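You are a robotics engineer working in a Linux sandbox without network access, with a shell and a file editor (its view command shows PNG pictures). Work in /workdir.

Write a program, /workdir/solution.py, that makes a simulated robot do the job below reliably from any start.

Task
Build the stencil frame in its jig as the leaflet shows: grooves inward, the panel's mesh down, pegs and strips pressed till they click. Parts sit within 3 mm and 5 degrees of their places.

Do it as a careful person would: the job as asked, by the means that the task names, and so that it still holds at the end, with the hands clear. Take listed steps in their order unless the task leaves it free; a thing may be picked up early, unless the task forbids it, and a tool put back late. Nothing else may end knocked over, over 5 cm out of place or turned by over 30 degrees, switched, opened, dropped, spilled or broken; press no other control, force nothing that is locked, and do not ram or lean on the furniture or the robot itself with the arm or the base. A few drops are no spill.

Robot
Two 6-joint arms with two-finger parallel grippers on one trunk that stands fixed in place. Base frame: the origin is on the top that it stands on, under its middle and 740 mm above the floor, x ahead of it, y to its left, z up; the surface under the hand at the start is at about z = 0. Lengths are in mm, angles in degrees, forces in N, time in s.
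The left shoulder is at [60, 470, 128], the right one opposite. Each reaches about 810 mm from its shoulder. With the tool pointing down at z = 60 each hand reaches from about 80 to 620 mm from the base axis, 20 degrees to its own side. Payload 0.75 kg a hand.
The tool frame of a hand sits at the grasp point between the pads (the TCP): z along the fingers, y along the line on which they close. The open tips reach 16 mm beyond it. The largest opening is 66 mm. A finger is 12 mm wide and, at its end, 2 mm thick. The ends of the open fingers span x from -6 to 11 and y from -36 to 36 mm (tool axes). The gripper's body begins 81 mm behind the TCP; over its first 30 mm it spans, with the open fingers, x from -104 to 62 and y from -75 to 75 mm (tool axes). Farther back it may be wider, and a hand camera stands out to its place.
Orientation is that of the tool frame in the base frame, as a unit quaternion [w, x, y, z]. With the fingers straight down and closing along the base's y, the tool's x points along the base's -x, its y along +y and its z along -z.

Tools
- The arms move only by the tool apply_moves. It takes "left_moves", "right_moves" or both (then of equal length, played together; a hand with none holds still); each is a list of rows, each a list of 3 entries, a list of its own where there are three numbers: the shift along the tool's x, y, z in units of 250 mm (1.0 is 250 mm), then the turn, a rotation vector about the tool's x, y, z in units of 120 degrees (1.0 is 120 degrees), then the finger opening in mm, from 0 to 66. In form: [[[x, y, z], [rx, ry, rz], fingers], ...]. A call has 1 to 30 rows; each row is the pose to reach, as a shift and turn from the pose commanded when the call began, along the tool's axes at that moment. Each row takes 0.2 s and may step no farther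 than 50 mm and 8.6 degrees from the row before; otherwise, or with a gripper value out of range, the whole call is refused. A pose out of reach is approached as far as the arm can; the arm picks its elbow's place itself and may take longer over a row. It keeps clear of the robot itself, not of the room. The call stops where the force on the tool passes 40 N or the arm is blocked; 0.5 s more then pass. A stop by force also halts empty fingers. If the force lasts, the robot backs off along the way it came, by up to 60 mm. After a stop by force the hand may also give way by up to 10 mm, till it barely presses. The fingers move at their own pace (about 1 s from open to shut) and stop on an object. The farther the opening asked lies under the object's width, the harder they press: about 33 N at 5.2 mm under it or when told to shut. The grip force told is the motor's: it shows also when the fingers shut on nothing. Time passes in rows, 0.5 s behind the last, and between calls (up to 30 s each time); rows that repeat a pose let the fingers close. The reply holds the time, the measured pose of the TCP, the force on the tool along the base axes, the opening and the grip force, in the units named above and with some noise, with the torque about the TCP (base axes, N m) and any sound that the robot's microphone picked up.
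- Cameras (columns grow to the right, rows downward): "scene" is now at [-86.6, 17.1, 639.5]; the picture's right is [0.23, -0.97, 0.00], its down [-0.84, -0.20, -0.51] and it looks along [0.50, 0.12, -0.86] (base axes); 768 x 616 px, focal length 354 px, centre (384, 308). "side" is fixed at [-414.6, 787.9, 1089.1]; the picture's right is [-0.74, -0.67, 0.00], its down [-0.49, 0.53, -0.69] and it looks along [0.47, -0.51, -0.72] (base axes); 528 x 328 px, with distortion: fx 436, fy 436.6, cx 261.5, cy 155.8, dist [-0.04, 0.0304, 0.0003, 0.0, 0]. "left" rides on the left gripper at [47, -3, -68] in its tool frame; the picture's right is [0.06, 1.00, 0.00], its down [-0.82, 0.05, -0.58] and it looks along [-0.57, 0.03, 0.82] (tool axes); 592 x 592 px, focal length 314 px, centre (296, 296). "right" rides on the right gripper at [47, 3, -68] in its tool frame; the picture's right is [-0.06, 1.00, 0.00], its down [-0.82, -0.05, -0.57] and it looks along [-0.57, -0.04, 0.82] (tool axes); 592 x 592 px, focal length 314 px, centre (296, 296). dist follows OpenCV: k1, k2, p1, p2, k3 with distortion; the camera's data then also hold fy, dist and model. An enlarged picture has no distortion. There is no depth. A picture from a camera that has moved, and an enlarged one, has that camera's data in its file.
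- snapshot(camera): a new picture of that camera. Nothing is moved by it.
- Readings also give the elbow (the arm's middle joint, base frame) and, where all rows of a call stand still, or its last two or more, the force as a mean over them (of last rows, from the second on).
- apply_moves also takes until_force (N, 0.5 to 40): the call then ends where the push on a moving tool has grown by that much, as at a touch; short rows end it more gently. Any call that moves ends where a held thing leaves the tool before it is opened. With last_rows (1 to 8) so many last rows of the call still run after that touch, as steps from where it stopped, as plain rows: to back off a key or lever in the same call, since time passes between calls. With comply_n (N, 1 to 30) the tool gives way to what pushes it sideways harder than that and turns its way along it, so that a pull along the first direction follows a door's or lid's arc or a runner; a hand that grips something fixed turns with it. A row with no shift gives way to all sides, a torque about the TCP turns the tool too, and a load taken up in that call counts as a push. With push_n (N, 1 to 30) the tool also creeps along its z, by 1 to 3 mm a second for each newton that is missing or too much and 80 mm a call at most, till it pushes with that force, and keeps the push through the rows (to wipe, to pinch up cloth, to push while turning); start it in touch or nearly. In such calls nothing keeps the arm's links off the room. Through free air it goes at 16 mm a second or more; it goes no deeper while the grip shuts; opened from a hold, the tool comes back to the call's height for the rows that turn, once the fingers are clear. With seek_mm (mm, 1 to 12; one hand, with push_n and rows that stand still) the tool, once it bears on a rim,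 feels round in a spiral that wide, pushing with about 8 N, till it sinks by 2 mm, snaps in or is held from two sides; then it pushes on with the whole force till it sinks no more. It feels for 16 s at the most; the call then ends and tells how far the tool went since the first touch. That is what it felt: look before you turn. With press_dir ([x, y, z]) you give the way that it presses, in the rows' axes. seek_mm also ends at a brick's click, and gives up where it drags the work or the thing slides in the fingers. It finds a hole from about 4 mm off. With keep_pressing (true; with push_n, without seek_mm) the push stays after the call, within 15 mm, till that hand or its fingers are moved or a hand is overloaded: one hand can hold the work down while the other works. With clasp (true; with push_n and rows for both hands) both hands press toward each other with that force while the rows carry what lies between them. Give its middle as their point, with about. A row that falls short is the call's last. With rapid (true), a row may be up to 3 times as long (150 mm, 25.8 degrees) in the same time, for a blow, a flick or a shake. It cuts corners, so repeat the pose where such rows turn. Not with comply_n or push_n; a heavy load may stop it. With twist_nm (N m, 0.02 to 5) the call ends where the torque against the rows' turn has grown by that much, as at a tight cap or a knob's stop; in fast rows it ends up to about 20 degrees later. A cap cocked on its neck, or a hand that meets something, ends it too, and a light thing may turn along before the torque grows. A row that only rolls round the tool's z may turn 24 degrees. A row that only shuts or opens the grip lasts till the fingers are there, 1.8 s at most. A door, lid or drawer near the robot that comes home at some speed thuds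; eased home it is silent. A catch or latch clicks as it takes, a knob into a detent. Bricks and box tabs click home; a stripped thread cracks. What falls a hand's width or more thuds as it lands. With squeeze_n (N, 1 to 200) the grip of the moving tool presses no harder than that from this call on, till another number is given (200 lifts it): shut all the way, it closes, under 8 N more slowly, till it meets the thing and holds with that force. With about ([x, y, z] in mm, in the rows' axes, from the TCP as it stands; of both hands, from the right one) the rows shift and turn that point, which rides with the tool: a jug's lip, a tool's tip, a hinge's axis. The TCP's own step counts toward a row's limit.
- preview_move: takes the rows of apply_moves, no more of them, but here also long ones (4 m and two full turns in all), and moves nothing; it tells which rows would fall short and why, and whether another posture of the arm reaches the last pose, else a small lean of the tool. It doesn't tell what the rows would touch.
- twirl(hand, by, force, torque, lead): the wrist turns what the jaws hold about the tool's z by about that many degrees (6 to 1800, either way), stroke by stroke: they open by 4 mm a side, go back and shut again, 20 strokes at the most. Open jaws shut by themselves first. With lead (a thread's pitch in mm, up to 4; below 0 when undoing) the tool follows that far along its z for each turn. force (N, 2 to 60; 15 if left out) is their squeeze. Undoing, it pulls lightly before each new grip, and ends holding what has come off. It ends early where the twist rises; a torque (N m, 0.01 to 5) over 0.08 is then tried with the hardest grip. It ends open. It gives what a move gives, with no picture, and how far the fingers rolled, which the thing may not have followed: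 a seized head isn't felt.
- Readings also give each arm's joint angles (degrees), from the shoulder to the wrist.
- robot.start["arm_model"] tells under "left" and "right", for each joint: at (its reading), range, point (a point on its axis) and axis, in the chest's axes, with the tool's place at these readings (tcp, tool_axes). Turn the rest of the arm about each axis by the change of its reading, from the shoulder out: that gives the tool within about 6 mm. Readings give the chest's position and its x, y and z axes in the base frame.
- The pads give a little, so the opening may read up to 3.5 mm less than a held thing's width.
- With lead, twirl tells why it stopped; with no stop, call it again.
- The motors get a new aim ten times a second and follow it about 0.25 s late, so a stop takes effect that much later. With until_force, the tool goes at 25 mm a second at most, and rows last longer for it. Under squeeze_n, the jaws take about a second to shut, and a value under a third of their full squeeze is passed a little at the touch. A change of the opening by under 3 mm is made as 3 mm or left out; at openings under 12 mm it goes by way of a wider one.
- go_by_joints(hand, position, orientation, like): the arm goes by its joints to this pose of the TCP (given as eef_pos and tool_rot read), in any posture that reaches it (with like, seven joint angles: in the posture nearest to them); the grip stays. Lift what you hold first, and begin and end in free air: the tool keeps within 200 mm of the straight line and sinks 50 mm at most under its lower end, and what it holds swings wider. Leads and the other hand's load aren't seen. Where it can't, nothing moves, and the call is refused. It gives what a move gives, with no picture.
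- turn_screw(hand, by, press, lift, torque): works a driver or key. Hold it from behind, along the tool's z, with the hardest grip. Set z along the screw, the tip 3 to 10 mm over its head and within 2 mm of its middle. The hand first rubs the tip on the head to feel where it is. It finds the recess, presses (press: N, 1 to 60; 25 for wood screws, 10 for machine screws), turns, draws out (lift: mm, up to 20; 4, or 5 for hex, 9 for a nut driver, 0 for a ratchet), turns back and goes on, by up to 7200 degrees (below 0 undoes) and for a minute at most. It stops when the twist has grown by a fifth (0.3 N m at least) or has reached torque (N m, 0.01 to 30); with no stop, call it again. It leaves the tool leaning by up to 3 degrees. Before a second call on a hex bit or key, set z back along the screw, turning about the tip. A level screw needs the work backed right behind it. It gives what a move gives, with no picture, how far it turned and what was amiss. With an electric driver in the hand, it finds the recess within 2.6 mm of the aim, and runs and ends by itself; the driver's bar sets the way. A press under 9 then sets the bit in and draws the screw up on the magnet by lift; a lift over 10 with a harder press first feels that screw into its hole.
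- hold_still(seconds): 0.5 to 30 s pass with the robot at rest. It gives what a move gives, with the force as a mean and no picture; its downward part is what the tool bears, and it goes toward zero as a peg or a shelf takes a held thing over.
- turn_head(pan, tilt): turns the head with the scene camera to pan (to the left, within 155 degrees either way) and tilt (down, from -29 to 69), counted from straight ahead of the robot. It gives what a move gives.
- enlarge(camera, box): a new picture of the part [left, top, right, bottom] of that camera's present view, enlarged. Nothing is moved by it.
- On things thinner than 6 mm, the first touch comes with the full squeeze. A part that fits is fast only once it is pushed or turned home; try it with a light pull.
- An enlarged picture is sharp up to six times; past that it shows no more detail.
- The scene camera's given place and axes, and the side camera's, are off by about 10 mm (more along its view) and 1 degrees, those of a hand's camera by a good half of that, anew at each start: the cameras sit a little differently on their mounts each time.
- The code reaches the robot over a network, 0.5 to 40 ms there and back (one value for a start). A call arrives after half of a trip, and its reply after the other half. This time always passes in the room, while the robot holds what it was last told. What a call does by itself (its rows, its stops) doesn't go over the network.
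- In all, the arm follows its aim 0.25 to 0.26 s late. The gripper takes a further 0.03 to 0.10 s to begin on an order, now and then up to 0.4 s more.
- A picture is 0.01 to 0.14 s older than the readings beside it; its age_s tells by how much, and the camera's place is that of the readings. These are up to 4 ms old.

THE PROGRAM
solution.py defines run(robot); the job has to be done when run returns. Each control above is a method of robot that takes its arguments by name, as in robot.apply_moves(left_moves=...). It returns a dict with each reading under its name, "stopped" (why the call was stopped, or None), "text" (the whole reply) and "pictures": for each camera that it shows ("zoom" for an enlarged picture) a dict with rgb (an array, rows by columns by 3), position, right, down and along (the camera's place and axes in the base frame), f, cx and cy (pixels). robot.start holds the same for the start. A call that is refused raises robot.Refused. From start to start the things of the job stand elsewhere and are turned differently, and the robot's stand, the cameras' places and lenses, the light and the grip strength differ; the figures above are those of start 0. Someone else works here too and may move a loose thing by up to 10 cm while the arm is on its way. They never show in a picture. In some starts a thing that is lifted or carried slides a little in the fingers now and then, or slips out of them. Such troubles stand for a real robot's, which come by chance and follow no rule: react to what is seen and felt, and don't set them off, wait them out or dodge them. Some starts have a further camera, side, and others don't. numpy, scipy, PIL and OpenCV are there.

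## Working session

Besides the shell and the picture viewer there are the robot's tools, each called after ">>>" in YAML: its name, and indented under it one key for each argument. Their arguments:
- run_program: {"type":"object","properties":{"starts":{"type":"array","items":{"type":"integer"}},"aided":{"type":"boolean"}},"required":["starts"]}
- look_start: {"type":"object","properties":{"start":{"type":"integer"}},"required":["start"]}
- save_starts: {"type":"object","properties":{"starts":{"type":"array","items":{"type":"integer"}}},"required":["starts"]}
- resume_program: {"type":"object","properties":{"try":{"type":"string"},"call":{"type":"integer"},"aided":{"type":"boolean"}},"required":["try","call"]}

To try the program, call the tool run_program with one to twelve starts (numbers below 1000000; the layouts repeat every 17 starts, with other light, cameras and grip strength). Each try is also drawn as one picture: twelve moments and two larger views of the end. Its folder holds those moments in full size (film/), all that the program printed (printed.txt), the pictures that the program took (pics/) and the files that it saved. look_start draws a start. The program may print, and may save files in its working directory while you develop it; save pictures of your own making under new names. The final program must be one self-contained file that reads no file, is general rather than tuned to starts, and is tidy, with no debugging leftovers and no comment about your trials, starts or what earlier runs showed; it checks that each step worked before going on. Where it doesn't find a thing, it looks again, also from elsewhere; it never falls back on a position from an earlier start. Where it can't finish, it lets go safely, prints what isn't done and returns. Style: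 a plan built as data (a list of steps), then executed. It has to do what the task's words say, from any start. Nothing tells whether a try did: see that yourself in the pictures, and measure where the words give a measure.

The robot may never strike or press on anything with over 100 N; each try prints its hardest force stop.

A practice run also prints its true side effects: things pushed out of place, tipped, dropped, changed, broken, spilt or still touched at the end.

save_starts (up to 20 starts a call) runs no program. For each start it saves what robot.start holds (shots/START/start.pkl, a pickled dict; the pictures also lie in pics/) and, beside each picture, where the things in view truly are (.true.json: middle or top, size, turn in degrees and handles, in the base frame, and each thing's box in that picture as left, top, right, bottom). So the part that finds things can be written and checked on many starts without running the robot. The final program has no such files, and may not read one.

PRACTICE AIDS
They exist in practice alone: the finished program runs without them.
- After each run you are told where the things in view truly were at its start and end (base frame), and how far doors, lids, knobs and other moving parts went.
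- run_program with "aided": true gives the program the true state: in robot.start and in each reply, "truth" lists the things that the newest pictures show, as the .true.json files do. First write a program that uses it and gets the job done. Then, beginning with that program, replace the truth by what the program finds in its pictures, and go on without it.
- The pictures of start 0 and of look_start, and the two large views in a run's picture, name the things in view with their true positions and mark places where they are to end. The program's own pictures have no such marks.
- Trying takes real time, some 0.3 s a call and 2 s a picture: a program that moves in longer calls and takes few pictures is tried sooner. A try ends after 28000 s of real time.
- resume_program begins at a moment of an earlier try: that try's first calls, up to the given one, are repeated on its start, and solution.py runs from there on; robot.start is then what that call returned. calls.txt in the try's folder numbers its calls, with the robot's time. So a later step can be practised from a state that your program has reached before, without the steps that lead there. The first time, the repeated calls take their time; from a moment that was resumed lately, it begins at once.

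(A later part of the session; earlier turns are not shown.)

```bash
cd /workdir && cat src/h_survey.py src/l_cell.py
```

```text
# ---------------------------------------------------------------- finding the station

def stitched(tiles):
    """One picture out of enlarged parts of the same view."""
    f = tiles[0]['f']
    starts = [-np.array([t['cx'], t['cy']]) * f / t['f'] for t in tiles]
    low = np.floor(np.min(starts, 0))
    size = np.ceil(np.max([s + np.array(t['rgb'].shape[1::-1]) * f / t['f'] for s, t in zip(starts, tiles)], 0) - low)
    rgb = np.zeros((int(size[1]), int(size[0]), 3), np.uint8)
    for start, tile in zip(starts, tiles):
        scale = f / tile['f']
        shift = start - low + (scale - 1) / 2
        warp = np.array([[scale, 0, shift[0]], [0, scale, shift[1]]])
        cv2.warpAffine(tile['rgb'], warp, rgb.shape[1::-1], rgb, cv2.INTER_LINEAR, cv2.BORDER_TRANSPARENT)
    axes = {key: np.mean([t[key] for t in tiles], 0) for key in ('position', 'right', 'down', 'along')}
    return dict(axes, rgb=rgb, f=f, cx=-low[0], cy=-low[1])


def blobs(mask, least):
    """The pixels, as columns and rows, of each patch of a mask that has at least so many."""
    count, labels, stats, _ = cv2.connectedComponentsWithStats(mask.astype(np.uint8))
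    for i in range(1, count):
        x, y, w, h, area = stats[i]
        if area >= least:
            yield np.argwhere(labels[y:y + h, x:x + w] == i)[:, ::-1] + (x, y)


def fit_camera(view, marks, others, reach, sigma=(20, 20, 20, 3, 3, 3)):
    """The camera's pose, its covariance and the traces, from the edges of some bodies that others may hide."""
    def layout(x):
        eye = inverse(nudged(view.camera, x))
        around = [(shape, eye @ at, 1.5) for shape, at in others if shape is not BOARD] + view.hiding
        seen = [(shape, eye @ at, 0.5) for shape, at in marks]
        return [(view, *mark[:2], around + [m for m in seen if m is not mark and m[0] is not BOARD]) for mark in seen]
    x, covariance, traces = solve(layout, sigma, reach)
    return nudged(view.camera, x), covariance, traces


def slid(view, marks, others):
    """How some bodies have slid over the table since a fixed camera was placed among them, as far as that can be seen."""
    fixed, fits = view.camera, []
    for x, y, yaw in itertools.product((0, 25, -25), (0, 25, -25), (0, 7, -7)):
        view.camera = pose(rot_z(yaw), (x, y, 0)) @ fixed
        for reach in (14, 3):
            view.camera, _, traces = fit_camera(view, marks, others, reach, (30, 30, 0.01, 0.01, 0.01, 4))
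        fits.append((support(traces, 1.0), fixed @ inverse(view.camera)))
        if fits[-1][0] > 0.6:
            break
    view.camera, (score, move) = fixed, max(fits, key=lambda fit: fit[0])
    say('    slid', len(fits), score, gap(ORIGIN, move)[[0, 1, 5]])
    return move if score > 0.3 and norm(carry(move, JIG.box) - JIG.box, axis=1).max() > 0.8 else ORIGIN


def aimed(view):
    """The view's camera, moved so that the jig's corners fall on the yellow in its picture."""
    tops = CORNERS.skin(6)[CORNERS.skin(6)[:, 2] > 31]
    yellow = cv2.GaussianBlur(np.maximum(view.evidence('yellow'), 0), (0, 0), 3)
    yellow = cv2.copyMakeBorder(yellow, 1, 1, 1, 1, cv2.BORDER_CONSTANT)
    shifts, tried = np.array(list(itertools.product(range(-75, 76, 3), repeat=2))), []
    for roll, ahead in itertools.product(range(-9, 10, 2), (-24, -8, 8, 24)):
        camera = view.camera @ pose(rot_z(roll), (0, 0, ahead))
        pixels = view.project(carry(inverse(camera), tops))
        column, row = np.moveaxis(np.clip(pixels + shifts[:, None] + 1, 0, view.size + 1).astype(int), -1, 0)
        scores = yellow[row, column].sum(1) * (1 - (roll / 50) ** 2 - (ahead / 150) ** 2)
        right, down = np.degrees(shifts[scores.argmax()] / view.f)
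        tried.append((scores.max(), camera @ pose(turn((down, -right, 0)))))
    return max(tried, key=lambda t: t[0])[1]


def find_station(picture):
    """The poses of the robot's base and of the picture's camera in the jig's frame, or None."""
    view = View(picture)
    patches = [view.on_level(p, 30) for p in blobs(view.evidence('yellow') > 0, (view.f / 70) ** 2)]
    spots = np.array([p.mean(0) for p in patches if 30 < np.ptp(p, axis=0).max() < 90]).reshape(-1, 3)
    wanted = np.array([(x * 128, y * 101, 30) for x in (1, -1) for y in (1, -1)])
    guesses = []
    for a, b in itertools.permutations(spots, 2):
        if abs(norm(a - b) - 2 * math.hypot(128, 101)) < 25:
            yaw = math.degrees(math.atan2(*(a - b)[1::-1]) - math.atan2(101, 128))
            jig = pose(rot_z(yaw), (a + b) / 2 * (1, 1, 0))
            if norm(carry(jig, wanted)[:, None] - spots, axis=2).min(1).max() < 20:
                view.camera = inverse(jig) @ view.told
                camera, _, traces = fit_camera(view, STATION, [], 10)
                guesses.append((support(traces, 1.0), camera))
    score, camera = max(guesses, key=lambda g: g[0], default=(0, None))
    if score < 0.3:
        return None
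    heading = turn_vec(camera[:3, :3] @ view.told[:3, :3].T)[2]
    aim = view.told[:3, 3] + view.told[:3, 2] * 300
    return pose(rot_z(heading), (camera[:3, 3] + camera[:3, 2] * 300 - rot_z(heading) @ aim) * (1, 1, 0)), camera


def colour_cast(views):
    """The factors on red, green and blue by which a camera's pictures of the board differ from its colour."""
    spots = np.array([(x, y, BOARD_TOP) for x in range(-430, 431, 10) for y in range(-155, 156, 10) if max(abs(x) - 30, abs(y)) > 135])
    seen = []
    for view in views:
        pixels = view.pixels(spots)
        column, row = pixels[((pixels > 0) & (pixels < view.size - 1)).all(1)].astype(int).T
        seen.append(view.rgb[row, column] + 1.0)
    seen = np.vstack(seen)
    ratios = seen / seen[:, 1:2] / BOARD_COLOUR
    ratios = ratios[(np.abs(ratios - 1) < 0.2).all(1) & (seen[:, 1] > 45)]
    cast = np.median(ratios, axis=0) if len(ratios) else np.ones(3)
    close = (np.abs(ratios - cast) < 0.05).all(1)
    return ratios[close].mean(0) if close.any() else cast
# ---------------------------------------------------------------- the robot and what it knows

IN_ITS_PLACE = {False: (3, 3, 0.2, 0.2, 0.2, 2), True: (1, 1, 4, 2, 2, 1)}      # how far off a large and a small part may be
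ON_THE_LEVEL = (1, 1, 0, 0, 0, 1)       # the shifts and turns that keep a part lying flat


class Cell:
    """Both hands, the head camera and all that is known about the table."""

    def __init__(self, robot):
        self.robot = robot
        self.hands = [Hand(robot, name) for name in ('left', 'right')]
        self.parts = []
        self.phantoms = []          # parts that were not found again from close by
        self.mishaps = []           # where things went wrong
        self.base = None            # the poses of the robot's base and of its head camera in the jig's frame
        self.head = None
        self.overview = None        # the head's latest view of the table
        self.calibrated = []
        self.jammed = False         # whether the last part would not go in
        self.inspected = False
        self.centrings = 0          # how often the finished frame has been shifted in the jig
        self.rng = np.random.default_rng(1)

    def other(self, hand):
        return self.hands[hand is self.hands[0]]

    def nearer_hand(self, point):
        return min(self.hands, key=lambda hand: norm(hand.arm.foot[:3, 3] - point))

    # -- what is where

    def lying(self, but=None):
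        return [p for p in self.parts if p is not but and all(p is not h.held for h in self.hands)]

    def loose(self, kind=None):
        return [p for p in self.lying() if p.place is None and kind in (None, p.kind)]

    def seated(self, kind=None):
        return [p for p in self.parts if p.place is not None and kind in (None, p.kind)]

    def bars(self, but=None):
        return [p for p in self.seated() if p is not but and p.kind in BARS]

    def fast(self, part):
        """Whether a part has clicked, or is held by one that has."""
        return part.place is not None and any(p.home and (p is part or part.kind not in SMALL and part.touches(p, 3)) for p in self.parts)

    def stray_bar(self, tolerance):
        """The bar that is farthest from its place, if that is too far and no peg holds it."""
        offsets = {p: off_place(p.shape, p.pose, PLACES[p.kind][p.place])[0] for p in self.bars() if not self.fast(p)}
        say('    bars', [round(float(x), 1) for x in offsets.values()])
        return max((p for p in offsets if offsets[p] > tolerance), key=offsets.get, default=None)

    def pinned(self, peg):
        """Takes note that a peg has drawn its two bars into line."""
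        for bar in self.bars():
            place, hole = PLACES[bar.kind][bar.place], peg.pose[:3, 3]
            if bar.touches(peg, 3) and norm(carry(bar.pose @ inverse(place), hole) - hole) > 2:
                bar.pose = place

    def worst_offset(self):
        """The longest of the ways, on the level, from the places to the middles of their parts; a slight creep of the jig counts in."""
        crept = norm(carry(self.table, JIG.box) - JIG.box, axis=1).max()
        stands = [(ORIGIN, 1)] + [(self.table, 0.8)] * int(crept < 2.7)
        return max([np.zeros(3)] + [(p.pose - jig @ PLACES[p.kind][p.place])[:3, 3] * (weight, weight, 0)
                                    for p in self.seated() for jig, weight in stands], key=norm)

    def unseat(self, part):
        """Counts a part as loose again, and with it those that rest on it."""
        for above in self.seated():
            if ORDER.index(above.kind) > ORDER.index(part.kind) and above.touches(part, 3) and not self.fast(above):
                self.unseat(above)
        part.place = None

    def doubt(self, part):
        """Forgets a part that may have been seen in error."""
        self.parts.remove(part)
        self.phantoms.append(part)

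    def credible(self, part):
        """Whether a part is well seen, no dark patch of the robot's feet, and not where two were seen in error."""
        on_a_foot = part.kind == 'peg' and around(part.pose[:3, 3] * (1, 1, 0), [(PEDESTALS, self.base)], 4)
        return part.score > SURE[part.kind] and not on_a_foot and sum(p.kind == part.kind and part.overlaps(p) for p in self.phantoms) < 2

    def bears_out(self, seen, part):
        """Whether what has been seen can be a part."""
        return self.credible(seen) and not any(seen.overlaps(p) for p in self.lying(part))

    def bodies(self, but=None):
        return self.scenery + [p.body for p in self.lying(but)]

    def room(self, but=None):
        return Room(self.fixed.plus(p.body for p in self.lying(but)), self.table)

    def ground(self, but=None):
        """What loose parts may lie on."""
        bodies = [p.body for p in self.lying(but) if p.place is not None or p.kind not in SMALL]
        return Terrain().plus(self.station + bodies).grown(-3)

    def mishaps_near(self, part):
        return sum(norm(point - part.pose[:3, 3]) < 20 for point in self.mishaps)

    # -- getting about

    @staticmethod
    def parked(hand):
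        return hand.nominal.joints(pose(rot_z(15 * hand.side) @ DOWN, (311, 537 * hand.side, 300)))

    def beside(self, hand):
        """The other hand's forearm, gripper and load."""
        other = self.other(hand)
        elbow, wrist, tool = other.arm.chain(other.q)
        load = [(other.held.shape, tool @ inverse(other.grip))] if other.held else []
        return [(FOREARM_SHAPE, pose(least_turn(UP, wrist - elbow), elbow))] + other.gripper() + load

    def draw_back(self, hand, rest=0):
        """Takes a hand back along its fingers, as far as its joints and the tall things let it."""
        path = np.array([hand.q, *itertools.takewhile(lambda q: joint_room(q) > -5, hand.line(hand.tool @ back(STAND_BACK), 13))])
        beside = self.room().for_arm(hand.arm, path, hand.opening)[1]
        hand.follow(path[np.cumprod(beside >= min(beside[0], 0)) > 0], rest)

    def travel(self, hand, goal, rest=0):
        """Takes a hand to a posture, clear of the table, the other hand and its load; higher if it meets something."""
        if joint_room(goal) < -3:
            raise Trouble(f'the {hand.name} arm cannot reach there')
        detours = [hand.nominal.joints(pose(rot_z(-50 * hand.side) @ DOWN, (280, 230 * hand.side, 280))), self.parked(hand)]
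        for least_lift in (0, 35, 70):
            hand.make_sure()
            rows = route(hand, goal, self.room(), self.beside(hand), detours, least_lift)
            if rows is None:
                way_out = into_the_open(hand, self.room(), self.beside(hand), self.rng)
                say('    OPEN', hand.name, len(way_out))
                if not way_out or not hand.follow(way_out):
                    break
                rows = route(hand, goal, self.room(), self.beside(hand), detours, least_lift)
            if rows is None:
                break
            if hand.follow(rows, rest) and np.abs(hand.q - goal).max() < 4:
                return hand.make_sure()
            hand.sure = False
        raise Trouble(f'the {hand.name} arm found no clear way')

    def park(self, hand):
        """Takes a hand out of the way; the other one first, if that bars it."""
        try:
            if np.abs(hand.q - self.parked(hand)).max() > 4:
                self.travel(hand, self.parked(hand))
        except Trouble:
            for each in (self.other(hand), hand):
                self.travel(each, self.parked(each))

    def outlooks(self, hand, marks, nearest, farthest, upward=0.0):
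        """Postures, well over the table, whose camera has one of some marks in the middle of its view or so far up in it."""
        room, reach = self.room(), self.rng.uniform(nearest, farthest, 1500)
        tools = np.array([pose(turn(np.r_[self.rng.normal(0, 24, 2), 0]) @ rot_z(self.rng.uniform(0, 360)) @ DOWN) for _ in reach])
        cameras = tools @ hand.arm.mount
        sight = cameras[:, :3, :3] @ unit((0, -upward, 1))
        tools = shifted(tools, self.rng.choice(marks, len(reach)) - cameras[:, :3, 3] - sight * reach[:, None])
        postures = hand.arm.joints(tools)
        good = np.flatnonzero((joint_room(postures) > 8) & (sight[:, 2] < -0.6))
        good = good[(room.for_fingers(tools[good], WIDE, 45) > 55) & (room.for_arm(hand.arm, postures[good], WIDE).min(0) > 65)
                    & (room.wider(45).clearance(carry(tools[good], PALM_SKIN)) > 40)]
        return postures[good], reach[good], -sight[good, 2]

    # -- looking over the table

    def head_picture(self):
        """An enlarged picture of the part of the head camera's view that shows the table."""
        low, high = np.clip([self.table_pixels.min(0), self.table_pixels.max(0)], 0, self.head_size)
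        counts = np.ceil((high - low) / self.head_size * 3.6).astype(int)
        tile = np.ceil(self.head_size * ((high - low + 4 * counts) / counts / self.head_size).max())
        xs, ys = (np.linspace(a, b - side, n).clip(0, size - side) for a, b, side, n, size in zip(low, high, tile, counts, self.head_size))
        boxes = [np.r_[x, y, (x, y) + tile].astype(int).tolist() for y in ys for x in xs]
        return stitched([self.robot.enlarge(camera='scene', box=box)['pictures']['zoom'] for box in boxes])

    def head_view(self):
        for hand in self.hands:
            self.park(hand)
        view = View(self.head_picture(), self.head, tint=self.head_tint)
        self.follow_jig(view)
        return view

    def stand(self, base, board, table):
        """Takes note of where the robot, the board and the table's backdrop stand in the jig's frame."""
        self.station = STATION[:2] + [(RACKS, board), (BOARD, board)]
        self.scenery = self.station[:3] + [(BACKDROP, table), (PEDESTALS, base)]
        self.fixed = Terrain().plus(self.station)
        for hand in self.hands:
            hand.arm = Arm(hand.side, base, hand.arm.errors)
        self.base, self.board, self.table = base, board, table

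    def follow_jig(self, view):
        """The jig can slide on the board, and the board on the table; in the jig's frame, all else then moves."""
        jig, board, parts = self.station[:2], self.station[2:], [p.body for p in self.lying()]
        move, board_move = inverse(slid(view, jig, board + parts)), slid(view, board, jig + parts)
        for part in self.loose():
            if not JIG.covers(part.pose[:3, 3]):
                on_board = BOARD.covers(carry(inverse(self.board), part.pose[:3, 3]))
                part.pose = move @ (board_move if on_board else ORIGIN) @ part.pose
        view.camera = self.head = move @ self.head
        self.stand(move @ self.base, move @ board_move @ self.board, move @ self.table)
        for hand in self.calibrated:
            hand.sightings = [(q, move @ camera, covariance) for q, camera, covariance in hand.sightings]
            hand.arm = calibrated(hand.arm, hand.sightings)

    def find_jig(self):
        """Takes the arms out of the view, and finds the jig and the parts."""
        for hand in self.hands:
            hand.anchor(self.parked(hand))
        for pan, tilt in ((0, 52), (0, 44), (20, 52), (-20, 52)):
            self.robot.turn_head(pan=pan, tilt=tilt)
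            whole = View(self.robot.snapshot(camera='scene')['pictures']['scene'])
            self.head_size = whole.size
            self.table_pixels = whole.pixels([(x, y, 20) for x, y in ((40, 430), (200, 660), (750, 660)) for y in (y, -y)])
            picture = self.head_picture()
            station = find_station(picture)
            if station:
                break
        else:
            raise Trouble('the jig is not to be seen')
        base, camera = station
        self.head_tint = colour_cast([View(picture, camera)])
        self.head = fit_camera(View(picture, camera, tint=self.head_tint), STATION, [], 1.5)[0]
        self.stand(base, ORIGIN, ORIGIN)
        self.survey(View(picture, self.head, tint=self.head_tint))

    def seen_again(self, part, view):
        """The pose at which a view shows a part, if that is about where it is thought to be."""
        bodies = self.bodies(part)
        if part.place is None:
            ground = self.ground(part)
            again = or_freely(rated(part.kind, part.pose, [view], bodies, 2, ground), part.pose, [view], bodies, 2, ground)
        else:
            again = rated(part.kind, part.pose, [view], bodies, 2, sigma=IN_ITS_PLACE[part.kind in SMALL])
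        say('    there', part.kind, part.place, again.score, gap(part.pose, again.pose))
        return again.pose if again.score > 0.8 * SURE[part.kind] and norm(gap(again.pose, part.pose)[:3]) < 5.5 else None

    def open_places(self, kind):
        """The places for a kind of part that are empty and ready for it."""
        ready = all(len(self.seated(k)) == KIT[k] for k in MADE_BY[kind])
        return [i for i in range(KIT[kind]) if ready and all(p.place != i for p in self.seated(kind))]

    def take_in(self, part):
        """Adds a part that has been found; as seated, if it lies in a place."""
        for index, turned in itertools.product(self.open_places(part.kind), alike(part.kind)):
            place = PLACES[part.kind][index] @ turned
            aside, height = off_place(part.shape, part.pose, place)
            if part.pose[2, 2] > 0.996 and (aside < 4.5 and height < 10 if part.kind in SMALL else aside < 2.5 and height < 3.5):
                part.place = index
                part.pose = nudged(place, gap(place, part.pose) * ((1, 1, 1, 0, 0, 0) if part.kind in SMALL else ON_THE_LEVEL))
                break
        self.parts.append(part)

    def seek(self, view, kinds):
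        """Adds the parts of some kinds that a view shows in their places or elsewhere."""
        for kind, index in [(k, i) for k in kinds if k in SMALL for i in self.open_places(k)]:
            part = rated(kind, shifted(PLACES[kind][index], 3 * UP), [view], self.bodies(), 3, sigma=IN_ITS_PLACE[True])
            if part.score > 0.45 and sum(p.kind == kind for p in self.parts) < KIT[kind] and not any(map(part.overlaps, self.parts)):
                self.take_in(part)
        for part in sorted(search(view, kinds, self.parts, self.ground(), self.scenery, self.credible), key=lambda p: ORDER.index(p.kind)):
            self.take_in(part)

    def survey(self, view):
        """Keeps the parts that a view of the whole table still shows, and seeks the others in it. A stray bar is to be laid anew."""
        self.overview = view
        unsure = self.loose() + [p for p in self.seated() if p.kind not in SMALL and not self.fast(p)]
        for part, at in [(p, self.seen_again(p, view)) for p in unsure]:
            if at is None:
                self.unseat(part)
                self.parts.remove(part)
            elif part.place is not None:
                part.pose = nudged(part.pose, gap(part.pose, at) * ON_THE_LEVEL)
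        if bar := self.stray_bar(1.3 if self.jammed else 2.6):
            self.unseat(bar)
        self.jammed = False
        for kinds in (BARS + ('panel',), ('strip',), ('peg',)):
            self.seek(view, kinds)
        say('  survey', len(self.seated()), [(p.kind, p.pose[:3, 3].round().astype(int).tolist(), round(float(p.score), 2)) for p in self.loose()])

    def examine(self, hand, part):
        """Looks at a doubtful part from three sides, and keeps it as they show it or forgets it. Tells whether it is there."""
        postures = self.outlooks(hand, [part.pose[:3, 3]], 165, 215, 0.3)[0]
        views, hand.asked = [], WIDE
        self.park(self.other(hand))
        for index in spread_out((hand.arm.tool(postures) @ hand.arm.mount)[:, :3, 3], 0, 3):
            self.travel(hand, postures[index], 3)
            views.append(hand.picture())
        self.sight(hand, views, 3)
        bodies, ground, fits = self.bodies(part), self.ground(part), [Part(part.kind, part.pose)]
        for i, view in enumerate(views, 1):
            ending_with_it = views[i:] + views[:i]
            seen = best_of(part.kind, [part.pose] + other_lies(part, view, bodies), ending_with_it, bodies, ground)
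            fits.append(or_freely(seen, seen.pose, ending_with_it, bodies, 4, ground))
        seen = max(fits, key=lambda fit: fit.score)
        say('  examine', part.kind, part.pose[:3, 3], gap(part.pose, seen.pose), [round(float(f.score), 2) for f in fits], views and show(fit_pose(part.shape, seen.pose, views, bodies, .3, [.01] * 6)[1]))
        if self.bears_out(seen, part):
            part.pose = seen.pose
        else:
            self.doubt(part)
        return part in self.parts

    def look_around(self, kind):
        """Seeks a part with the hands' cameras, from over every stretch of the table; first where something last went wrong."""
        spots = carry(self.base, [(x, y, 10) for x in (110, 270, 430, 590) for y in np.linspace(-550, 550, 7)])
        last, known = self.mishaps[-1] if self.mishaps else np.zeros(3), len(self.parts)
        for spot in spots[np.argsort(norm(spots - last, axis=1))]:
            hand = self.nearer_hand(spot)
            postures, _, steepness = self.outlooks(hand, [spot], 230, 290, 0.4)
            if len(postures):
                self.park(self.other(hand))
                hand.asked = WIDE
                self.travel(hand, postures[np.argmin(np.abs(postures - hand.q).max(1) / 400 - steepness)], 3)
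                view = hand.picture()
                self.sight(hand, [view], 3)
                self.seek(view, [kind])
                say('  around', spot, len(self.loose(kind)))
                if any([part.place is not None or self.examine(hand, part) for part in self.parts[known:]]):
                    return
        raise Trouble(f'a {kind} is nowhere to be seen')

    # -- calibration

    def calibration_postures(self, hand, count):
        """Postures, as unlike each other as can be, from which the camera sees the jig; the first from afar."""
        marks = np.array([(0, 0, 30), (-hand.side * 110, 70, 30), (-hand.side * 110, -70, 30), (hand.side * 90, 0, 30)])
        postures, reach, steepness = self.outlooks(hand, marks, 190, 340)
        chosen = list(postures[spread_out(postures / (20, 20, 30, 35, 25, 70), np.argmax(reach + 400 * steepness), count)])
        ordered = [chosen.pop(0)]
        while chosen:
            ordered.append(chosen.pop(np.abs(chosen - ordered[-1]).max(1).argmin()))
        return ordered

    def sight(self, hand, views, reach, afresh=False):
        """Adds what some views show of the station to the hand's calibration, and corrects the views by it."""
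        others = [p.body for p in self.lying()]
        for view in views:
            fits = [fit_camera(view, self.station, others, reach)]
            if afresh and support(fits[0][2]) < 0.55:
                view.camera = aimed(view)
                for wider in (2 * reach, reach):
                    fits.append(fit_camera(view, self.station, others, wider))
                    view.camera = fits[-1][0]
            camera, covariance, traces = max(fits, key=lambda fit: support(fit[2]))
            if support(traces) > 0.42 and sum(t.count for t in traces) > 40:
                hand.sightings.append((view.posture, camera, covariance))
        if hand.sightings:
            hand.arm = calibrated(hand.arm, hand.sightings)
        for view in views:
            view.camera = hand.arm.tool(view.posture) @ hand.arm.mount

    def calibrate(self, hand):
        """Measures how an arm and its camera are really built."""
        views, hand.sightings = [], []
        hand.gauge_mount()
        for q in self.calibration_postures(hand, 9):
            self.travel(hand, q)
            views.append(hand.picture())
        for reach in (8, 6, 4, 2):
            afresh, hand.sightings = len(hand.sightings) < 6, []
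            self.sight(hand, views, 8 if afresh else reach, afresh)
            say('  calibrated', hand.name, len(hand.sightings))
        if len(hand.sightings) < 6:
            hand.arm = Arm(hand.side, self.base)
            raise Trouble(f'the {hand.name} camera cannot make out the jig')
        hand.tint = colour_cast(views)
        self.calibrated.append(hand)
        if len(self.calibrated) == 2:
            self.stand_between_the_arms()
        self.park(hand)

    def stand_between_the_arms(self):
        """The two calibrated arms tell better than the head camera where the robot stands."""
        left, right = (hand.arm.foot[:3, 3] for hand in self.hands)
        facing = least_turn(Y, (left - right) * (1, 1, 0))
        self.stand(pose(facing, ((left + right) / 2 - facing @ (SHOULDER * X)) * (1, 1, 0)), self.board, self.table)
        for hand in self.hands:
            hand.arm = calibrated(hand.arm, hand.sightings)
```

```bash
cd /workdir && cat src/m_plan.py src/n_watch.py src/p_job.py
```

```text
# ---------------------------------------------------------------- where the parts go, and by which hands

LET_GO = {'long bar': 1.3, 'short bar': 1.3, 'peg': 5, 'panel': 10.5, 'strip': 3}       # height over its place at which a part is left


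def free_places(cell, kind):
    return [i for i in cell.open_places(kind) if not any(Part(kind, PLACES[kind][i]).overlaps(p) for p in cell.loose())]


def seating(cell, kind, hand, grips, widths, room, leeway=0):
    """For each free place and each grip, the cost of setting the part down there and the opening to let it go."""
    return {i: standing(hand, shifted(PLACES[kind][i], LET_GO[kind] * UP) @ grips, widths, room, leeway) for i in free_places(cell, kind)}


def finishing(cell, kind, room):
    """For each hand and grasp, the least cost of seating a part."""
    grasps, out = GRASPS[kind], {}
    for hand in cell.hands:
        costs = [costs for costs, _ in seating(cell, kind, hand, grasps.grips, grasps.widths, room).values()]
        out[hand] = grasps.best_alike(np.min(costs + [np.inf + grasps.costs], 0))
    return out


def attitudes(cell, part):
    """The poses by which a part may be taken, with their costs: a tilted strip rights itself between the pads."""
    at = part.pose
    if part.kind == 'peg':
        axis = at[:3, 2]
        level = unit(np.cross(UP if abs(axis[2]) < 0.9 else X, axis))
        return [(pose(np.c_[np.cross(level, axis), level, axis], at[:3, 3]), 0)]
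    racked = at[2, 2] > 0.9 and norm(carry(inverse(cell.board), at[:3, 3])[:2] - RACK_SLOTS, axis=1).min() < 6
    rolls = (0, 10, -10, 20, -20) if part.kind == 'strip' and not racked else (0,)
    return [(at @ pose(at=4.5 * Z) @ pose(rot_x(roll)) @ pose(at=-4.5 * Z), abs(roll) / 5) for roll in rolls]


def first_holds(cell, part, leeway=0):
    """The cost, the number of the grasp and the hold for each way of picking a part up; shuffled where that has failed."""
    grasps, room, out = GRASPS[part.kind], cell.room(part), []
    poses, extras = zip(*attitudes(cell, part))
    for hand in cell.hands:
        costs, openings = np.moveaxis([standing(hand, at @ grasps.grips, grasps.widths, room, leeway) for at in poses], 1, 0)
        costs = costs + np.array(extras)[:, None] + grasps.costs + leeway
        costs += cell.mishaps_near(part) * (cell.rng.uniform(0, 2) + cell.rng.uniform(0, 2, len(grasps.costs)))
        out += [(costs[k, i], i, Hold(hand, grasps.grips[i], grasps.widths[i], openings[k, i], poses[k]))
                for i, k in enumerate(costs.argmin(0)) if np.isfinite(costs[k, i])]
    return out if out or leeway else first_holds(cell, part, LEEWAY)


def plan_pick(cell, part, onward):
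    """The first hold on a lying part: one from which it can go on to a place, if that is wanted and possible."""
    room, firsts = cell.room(part), first_holds(cell, part)
    if not firsts:
        raise Trouble(f'there is no way to take a {part.kind}')
    if onward:
        finish = finishing(cell, part.kind, room)
        _, holds = chain_of_holds(part.kind, [(c, finish[hold.hand][i], hold) for c, i, hold in firsts], finish, cell.hands, room)
        say('  pick', part.kind, part.pose[:3, 3], 'tilt', angle_between(part.pose[:3, 2], UP), 'cost', _, [(h.hand.name, float(h.width), float(h.opening), round(angle_between((h.at @ h.grip)[:3, 2], -UP))) for h in holds or ()])
        if holds:
            return holds[0]
    return min(firsts, key=lambda first: first[0])[2]


def covered(cell, part):
    """Whether another part lies on this one."""
    return cell.room(part).terrain.clearance(carry(part.pose, part.shape.skin(5))) < -4 and any(
        other.pose[2, 3] > part.pose[2, 3] + 2 and other.touches(part, 2) for other in cell.loose())


def next_part(cell, kind):
    """The part to take next: any that strays in the jig, else the easiest of a kind, else one that is in its way."""
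    def effort(part):
        return min((cost for cost, _, _ in first_holds(cell, part)), default=np.inf) + 6 * covered(cell, part) + 3 * cell.mishaps_near(part)

    strays = [p for p in cell.loose() if (np.abs(carry(p.pose, p.shape.skin(10))[:, :2]) < (131, 101)).all(1).any()]
    for parts in (strays, cell.loose(kind)):
        efforts = [effort(p) for p in parts]
        if np.isfinite(efforts).any():
            return parts[np.argmin(efforts)]
    nearest = [p for p in cell.loose() if any(p is not w and p.touches(w, 25) for w in cell.loose(kind)) and np.isfinite(effort(p))]
    if not nearest:
        for part in cell.loose(kind):
            if cell.examine(cell.nearer_hand(part.pose[:3, 3]), part) and not first_holds(cell, part):
                cell.doubt(part)
        raise Trouble(f'there is no way to take a {kind}')
    return min(nearest, key=effort)


def resting_place(cell, hand):
    """A pose of the tool, and an opening, at which the part in a hand can be let go just over a bare spot of the table."""
    part, room, rng, count = hand.held, cell.room(), cell.rng, 12000
    turns = np.array([rot_z(yaw) @ RESTING[part.kind][i] @ rot_z(roll * (part.kind == 'peg')) @ hand.grip[:3, :3] for yaw, roll, i
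                      in zip(*rng.uniform(0, 360, (2, count)), rng.integers(len(RESTING[part.kind]), size=count))])
    turns[::2] = Rotation.from_rotvec(rng.normal(0, 0.3, (count // 2, 3))).as_matrix() @ turns[::2]
    tools = np.tile(ORIGIN, (count, 1, 1))
    spots = rng.uniform((130, -150, 0), (600, 550, 0), (count, 3)) * (1, hand.side, 1)
    tools[:, :3, :3], tools[:, :3, 3] = turns, carry(cell.base, spots)
    tools = tools[tools[:, 2, 2] < -0.4]
    skins = carry(tools @ inverse(hand.grip), part.shape.skin(8 if part.kind in SMALL else 20))
    under = room.terrain.clearance(skins)
    lift = np.maximum(1.5 - under, 1 - room.for_fingers(tools, hand.width + 14, 4))
    uneven = [(room.wider(-m).clearance(skins[:, :, None]) - room.wider(m).clearance(skins[:, :, None])).max(1) > 1 for m in (14, 24, 35)]
    bare = ~uneven[0] & (skins[..., 2].min(1) - under < BOARD_TOP + 1)
    tools, fall = shifted(tools, lift[:, None] * UP)[bare], (under + lift)[bare]
    costs, openings = standing(hand, tools, np.full(len(tools), hand.width), room)
    costs += 3 * np.sum(uneven, 0)[bare]
    poses = tools @ inverse(hand.grip)
    costs += fall / 2 + np.array([oddness(part.kind, at) for at in poses]) / 3 + 3 * (poses[:, 2, 2] < 0.9) * (part.kind != 'peg')
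    costs[distance_from(room.posts(hand.arm), carry(poses, part.shape.box)) < 70] = np.inf
    costs += norm(carry(inverse(cell.base), poses[:, :3, 3])[:, :2] - (300, 0), axis=1) / 150
    if not np.isfinite(costs).any():
        raise Trouble(f'there is no room to put a {part.kind} down')
    return tools[costs.argmin()], openings[costs.argmin()]
# ---------------------------------------------------------------- close looks with the hands' cameras

CAMERA_DOUBT = (0.6, 0.6, 0.6, 0.15, 0.15, 0.15)
IN_FINGERS = np.array([3, 0.5, 3, 3, 8, 1.5])       # how far a part may be from where it is thought to be held
ON_ITS_OWN = np.array([2, 2, 3, 4, 4, 3])           # the same for one that has been let go
BAR_DOUBT = (0.7, 0.7, 0.4)                         # and for a bar in the jig, since it was last seen
IN_THE_JIG = {'long bar': (0.6, 0.6, 1, 1, 1, 0.3), 'short bar': (1.2, 1.2, 1, 1, 1, 0.6)}
PEG_PLAY = 0.3
CLEARLY_SEEN = {'long bar': 0.65, 'short bar': 0.65, 'panel': 0.65, 'strip': 0.65, 'peg': 0.6}


def place_of(cell, kind, index, makers=None):
    """A place, moved along with the bars that make it."""
    at = PLACES[kind][index]
    bars = [p for p in cell.bars() if p.kind in (makers or MADE_BY[kind])]
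    if kind in SMALL:
        bars = [min(bars, key=lambda p: p.shape.distance(carry(inverse(p.pose), at[None, :3, 3]))[0])]
    steps = np.array([gap(at, bar.pose @ inverse(PLACES[bar.kind][bar.place]) @ at) for bar in bars] or [np.zeros(6)])
    step = steps.mean(0) * ON_THE_LEVEL
    if kind == 'short bar':
        step[5] = -math.degrees((steps[0, 0] - steps[1, 0]) / (bars[0].pose[1, 3] - bars[1].pose[1, 3]))
    return nudged(at, step)


class Look:
    """Pictures of one part by one or both hands, fitted together with the jig and the bars in it."""

    def __init__(self, cell, part, hands, zoom=1):
        self.part, self.hands = part, hands
        self.views = [hand.picture(zoom if i else 1) for i, hand in enumerate(hands)]
        for hand, view in zip(hands, self.views):
            view.hiding += [(shape, inverse(view.camera) @ at, 2.0) for shape, at in cell.other(hand).gripper()]
        by_jig = np.abs(hands[0].tool[:2, 3]).max() < 170 and hands[0].tool[2, 3] < 125
        self.marks = [CORNERS, JIG] if by_jig else []
        self.bars = cell.bars(part) if by_jig else []
        self.pegs = [PLACES['peg'][p.place][:3, 3] for p in cell.seated('peg') if p.home and by_jig]
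        self.others = [p.body for p in cell.lying(part) if p not in self.bars and norm(p.pose[:2, 3]) < 300]

    def arrange(self, x, guess, pivot, held):
        """The poses of the part, the cameras and the bars for some parameters."""
        count = 6 + 6 * len(self.views)
        cameras = [nudged(view.camera, step) for view, step in zip(self.views, x[6:count].reshape(-1, 6))]
        at = pivot @ nudged(ORIGIN, x[:6]) @ inverse(pivot) @ guess
        bars = [nudged(bar.pose, np.array([a, b, 0, 0, 0, c])) for bar, (a, b, c) in zip(self.bars, x[count:].reshape(-1, 3))]
        return cameras[0] @ inverse(self.views[0].camera) @ at if held else at, cameras, bars

    def play(self, poses):
        """How far the bars, at some poses, are from their places and from each other at the pegs, over what is likely."""
        places = [PLACES[bar.kind][bar.place] for bar in self.bars]
        misses = [gap(place, at) / IN_THE_JIG[bar.kind] for bar, place, at in zip(self.bars, places, poses)]
        for peg in self.pegs:
            holes = [carry(at @ inverse(place), peg) for place, at in zip(places, poses) if norm(place[:3, 3] - peg) < 130]
            misses += [(hole - holes[0]) / PEG_PLAY for hole in holes[1:]]
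        return np.concatenate([[0], *misses])

    def fit(self, guess, pivot, doubt, reach, held):
        """The share of the part's edges that are found near a guess, whether the jig is amiss, the bars that are, and the poses."""
        def layout(x):
            at, cameras, bars = self.arrange(x, guess, pivot, held)
            things = [(self.part.shape, at)] + [(b.shape, p) for b, p in zip(self.bars, bars)] + [(s, ORIGIN) for s in self.marks]
            entries = []
            for view, eye in zip(self.views, inverse(np.array(cameras))):
                seen = [(shape, eye @ p, 0.5) for shape, p in things + self.others]
                entries += [(view, *seen[i][:2], seen[:i] + seen[i + 1:] + view.hiding, 0 < i <= len(bars)) for i in range(len(things))]
            return entries

        stride, first_bar = 1 + len(self.bars + self.marks), 6 + 6 * len(self.views)
        x, _, traces = solve(layout, np.r_[doubt, CAMERA_DOUBT * len(self.views), BAR_DOUBT * len(self.bars)], reach,
                             prior=lambda x: self.play(self.arrange(x, guess, pivot, held)[2]))
        lost = []
        for i, (bar, step) in enumerate(zip(self.bars, x[first_bar:].reshape(-1, 3)), 1):
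            if any(t.count for t in traces[i::stride]) and support(traces[i::stride]) < 0.55:       # caught on edges not its own
                step[:] = 0
                lost.append(bar)
        own = traces[::stride]
        rest = [t for t in traces if t not in own]
        say('    fit', x[:6], [(t.count, round(support([t]), 2)) for t in own], 'cam', np.abs(x[6:9]).max(), 'rest', sum(t.count for t in rest), support(rest), show(traces))
        amiss = sum(t.count for t in rest) > 100 and support(rest) < 0.25
        return (support(own) * min(1, sum(t.count for t in own) / 30), amiss, lost, *self.arrange(x, guess, pivot, held))

    def seek_bar(self, bar):
        """Finds a bar again whose ends have been pushed aside: a long one's can only go inward, a short one's outward."""
        bodies = [p.body for p in self.bars + [self.part] if p is not bar] + self.others + STATION[:2]
        ends = np.array(list(itertools.product((0, 5, 10), repeat=2))) * (1 if bar.kind == 'long bar' else -1)
        guesses = [PLACES[bar.kind][bar.place] @ pose(rot_z(math.degrees((b - a) / 2 / bar.shape.high[0])), (a + b) / 2 * Y) for a, b in ends]
        there, *elsewhere = [rated(bar.kind, at, self.views, bodies, 3, sigma=IN_ITS_PLACE[False]) for at in [bar.pose] + guesses]
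        found = max(elsewhere, key=lambda seen: seen.score)
        say('    seek bar', bar.kind, bar.place, there.score, found.score, found.edges, gap(bar.pose, there.pose)[[0, 1, 5]], gap(bar.pose, found.pose)[[0, 1, 5]])
        if found.score > max(0.68, there.score + 0.25) and found.edges > 80:
            bar.pose = nudged(bar.pose, gap(bar.pose, found.pose) * ON_THE_LEVEL)

    def best(self, guesses, pivot, doubt, held):
        """Tries guesses till one fits well, and keeps what the best of them tells. Gives its score."""
        fits = []
        for guess, reach in guesses:
            fits.append(self.fit(guess, pivot, doubt, reach, held))
            if fits[-1][0] > CLEARLY_SEEN[self.part.kind]:
                break
        score, self.jig_amiss, lost, at, cameras, bars = max(fits, key=lambda fit: fit[0])
        self.frames = {}
        for hand, view, camera in zip(self.hands, self.views, cameras):
            self.frames[hand], view.camera = view.camera @ inverse(camera), camera
        if score > SURE[self.part.kind] * 0.8:
            self.part.pose = at
            for bar, found in zip(self.bars, () if self.jig_amiss else bars):
                bar.pose = found
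                if bar in lost:
                    self.seek_bar(bar)
        return score

    def check_jig(self):
        if self.jig_amiss:
            raise Trouble('the jig is not where it was')


def watch_held(cell, hand, helper=None, grips=(), zoom=1):
    """Measures how a part lies in the fingers. Gives, for each hand, the move from true poses to those to send it to."""
    part = hand.held
    look = Look(cell, part, [hand] + [helper] * bool(helper), zoom)
    pivot = hand.tool @ pose(at=PINCH)
    guesses = [(hand.tool @ inverse(grip), 2.5) for grip in (hand.grip, *grips)]
    guesses += [(guesses[0][0] @ pose(rot_x(180), 9 * UP), 2.5)] * (part.kind == 'strip' and helper is not None)      # the other way up
    slips = [ORIGIN, pose(at=-6 * pivot[2, :3] * (1, 0, 1))] + [pose(rot_y(angle)) for angle in (6, -6, 14, -14, 30, -30)]
    guesses += [(pivot @ slip @ inverse(pivot) @ guesses[0][0], 6) for slip in slips]
    if look.best(guesses, pivot, IN_FINGERS, True) <= SURE[part.kind] * 0.8:
        raise Trouble(f'the {part.kind} is not in the fingers as it should be')
    hand.grip = inverse(look.frames[hand] @ part.pose) @ hand.tool
    look.check_jig()
    return look.frames


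def watch_seated(cell, part, hands):
    """Measures where a part has come to lie in the frame."""
    tilts = [np.eye(3), rot_y(4), rot_y(-4), rot_x(6), rot_x(-6)]        # as if caught on a rim
    guesses = [(part.pose, 2.5), (part.pose, 6)] + [(part.pose @ pose(tilt, 6 * Z), 8) for tilt in tilts]
    look = Look(cell, part, hands)
    if look.best(guesses, part.pose, ON_ITS_OWN, False) <= SURE[part.kind] * 0.8:
        raise Trouble(f'the {part.kind} is not to be seen in its place')
    look.check_jig()


def gauge_frame(cell, view):
    """Measures how the pegged frame, and the panel in it, lie in the jig."""
    def bodies(x):
        frame, panel = (pose(rot_z(yaw), (a, b, 0)) for a, b, yaw in x[:6].reshape(2, 3))
        return [(p.shape, (panel if p.kind == 'panel' else frame) @ PLACES[p.kind][p.place]) for p in cell.seated()] + STATION[:2]

    def layout(x):
        eye = inverse(nudged(view.camera, x[6:]))
        seen = [(shape, eye @ at, 0.5) for shape, at in bodies(x)]
        return [(view, shape, at, seen[:i] + seen[i + 1:], shape.colour == 'wood')
                for i, (shape, at, _) in enumerate(seen) if shape is not SHAPES['peg']]

    for part, (_, at) in zip(cell.seated(), bodies(solve(layout, (1.5, 1.5, 0.5, 2, 2, 0.7, *CAMERA_DOUBT), 3)[0])):
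        part.pose = at


def made_out(cell, part, view):
    """A loose part as a close view shows it. From above a strip looks the same either way up; the head's view tells."""
    bodies, ground = cell.bodies(part), cell.ground(part)
    seen = rated(part.kind, part.pose, [view], bodies, 4, ground)
    if part.kind in SMALL or part.kind in BARS and seen.score < 0.75:
        seen = best_of(part.kind, [seen.pose] + other_lies(part, view, bodies), [view], bodies, ground, cell.overview)
    return or_freely(seen, part.pose, [view], bodies, 4, ground)


def watch_lying(cell, hand, part):
    """Measures from close by where a loose part lies. Tells whether it could be made out."""
    view = hand.picture()
    cell.sight(hand, [view], 2.5)
    seen = made_out(cell, part, view)
    say('    lying', part.kind, gap(part.pose, seen.pose), seen.score, show(fit_pose(part.shape, seen.pose, [view], cell.bodies(part), .3, [.01] * 6)[1]))
    if not cell.bears_out(seen, part):
        return False
    part.pose = min(seen.pose @ alike(part.kind), key=lambda at: norm(gap(at, part.pose)[3:]))
    return True


def viewpoints(cell, helper, hand, point):
    """Postures, the best first, from which one hand's camera sees a point under the other hand from the side."""
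    rng, count = cell.rng, 6000
    cameras = np.tile(ORIGIN, (count, 1, 1))
    cameras[:, :3, :3] = (rotations(2, rng.uniform(0, 360, count)) @ rotations(1, rng.uniform(108, 155, count))
                          @ rotations(2, rng.uniform(0, 360, count)))
    sight, reach, tool, room = cameras[:, :3, 2], rng.uniform(150, 450, count), hand.tool, cell.room()
    cameras[:, :3, 3] = point - sight * reach[:, None]
    postures = helper.arm.joints(cameras @ inverse(helper.arm.mount))
    own = unit(point - (tool @ hand.arm.mount)[:3, 3])
    costs = reach / 90 + 4 * (sight @ own) ** 2 - 1.5 * sight[:, 2] + np.where(joint_room(postures) > 8, 0, np.inf)
    ranking = np.argsort(costs + np.abs(postures - helper.q).max(1) / 150)[:np.isfinite(costs).sum()]
    shapes = [shape for shape, _ in hand.gripper()]
    bodies = cell.beside(helper) + [(shape, tool @ back(way)) for shape in shapes for way in (-10, STAND_BACK)]
    marks = carry(inverse(tool), point + np.array([(x, y, z) for x in (-4, 4) for y in (-4, 4) for z in (-5, 6)]))

    def in_sight(i):
        return hand.held.kind not in SMALL or not any(shape.hides(marks, carry(inverse(tool), cameras[i, :3, 3]), 1).any() for shape in shapes)

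    for first in range(0, len(ranking), 100):
        order = ranking[first:first + 100]
        order = order[(room.for_travel(helper, postures[order], bodies).min(0) > 28) & (arms_apart(helper, postures[order], hand, hand.q) > 140)]
        yield from postures[list(itertools.islice(filter(in_sight, order), 1))]


def stand_by(cell, hand, point):
    """Brings the other hand to where it can watch a point under a hand. Gives the hands that can see it."""
    helper = cell.other(hand)
    helper.asked = WIDE
    for posture in itertools.islice(viewpoints(cell, helper, hand, point), 3):
        with contextlib.suppress(Trouble):
            cell.travel(helper, posture, 3)
            say('    helper', norm(point - (helper.tool @ helper.arm.mount)[:3, 3]))
            return [hand, helper]
    say('    NO HELPER')
    if np.abs(helper.q - cell.parked(helper)).max() > 4:
        cell.travel(helper, cell.parked(helper))
    return [hand]
# ---------------------------------------------------------------- the job

Step = collections.namedtuple('Step', 'name action done')
PATIENCE = 14       # how often a step is begun before the job is given up
TOLERANCE = 3.0     # how far from its place a part may end


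def free_hands(cell):
    """After a trouble: empties both hands and takes them out of the way."""
    for hand in cell.hands:
        part, hand.held, hand.learnt = hand.held, None, np.zeros((2, 6))
        if part:
            hand.set_fingers(0, 4)
            if hand.opening > 2:
                hand.held, hand.width = part, hand.opening
            else:
                cell.parts.remove(part)
                cell.mishaps.append(hand.tool[:3, 3] * (1, 1, 0))
    for hand in sorted(cell.hands, key=lambda h: h.held is not None):
        if hand.held:
            with contextlib.suppress(Trouble):
                watch_held(cell, hand)
            set_down(cell, hand)
        elif cell.room().for_travel(hand, hand.q[None], cell.beside(hand)).min() < 15:
            cell.draw_back(hand)
        cell.park(hand)


def inspect(cell):
    """With both hands clear, measures the frame and looks whether everything is still in it; the pegs hardly show from the head."""
    view = cell.head_view()
    gauge_frame(cell, view)
    say('  gauged', cell.worst_offset(), [p.pose[:2, 3] - PLACES[p.kind][p.place][:2, 3] for p in cell.seated('peg') + cell.seated('panel')])
    for part in cell.seated():
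        if part.kind != 'peg' and cell.seen_again(part, view) is None:
            print(f'A {part.kind} cannot be made out in its place.')
    cell.inspected = True


def build_plan(cell):
    """The steps in the leaflet's order, each with the test of whether it is done."""
    plan = [Step('find the jig and the parts', cell.find_jig, lambda: cell.base is not None)]
    plan += [Step(f'calibrate the {hand.name} arm', functools.partial(cell.calibrate, hand), lambda h=hand: h in cell.calibrated)
             for hand in cell.hands]
    for kind, count in KIT.items():
        for number in range(1, count + 1):
            plan.append(Step(f'seat {kind} {number}', functools.partial(fit_part, cell, kind),
                             lambda k=kind, n=number: len(cell.seated(k)) >= n))
            if kind in SMALL:
                plan.append(Step(f'press {kind} {number} till it clicks', functools.partial(press_part, cell, kind),
                                 lambda k=kind, n=number: sum(p.home for p in cell.seated(k)) >= n))
    return plan + [Step('clear the hands and look the frame over', functools.partial(inspect, cell), lambda: cell.inspected),
                   Step('centre the frame in the jig', functools.partial(centre_frame, cell),
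                        lambda: cell.inspected and norm(cell.worst_offset()) < min(1.8 + 0.4 * cell.centrings, TOLERANCE))]


def execute(cell, plan):
    """Always does the first step that isn't done; after a trouble it first frees the hands and looks again."""
    begun, troubled = collections.Counter(), False
    while (step := next((s for s in plan if not s.done()), None)) and begun[step] < PATIENCE:
        try:
            if troubled:
                free_hands(cell)
                cell.survey(cell.head_view())
                troubled = False
            else:
                say('STEP', step.name, cell.robot.n, cell.robot.clock)
                begun[step] += 1
                step.action()
        except Exception as trouble:
            print(f'{step.name}: {trouble}')
            say('TROUBLE', step.name, trouble, cell.robot.n, blame(trouble))
            begun[step] += troubled
            troubled = cell.base is not None


def run(robot):
    cell = Cell(robot)
    plan = build_plan(cell)
    execute(cell, plan)
    undone = [step.name for step in plan if not step.done()]
    for _ in range(3 if undone and cell.base is not None else 0):
        with contextlib.suppress(Trouble, robot.Refused):
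            free_hands(cell)
            break
    print('Not done: ' + '; '.join(undone) if undone else 'The frame is built.')
```

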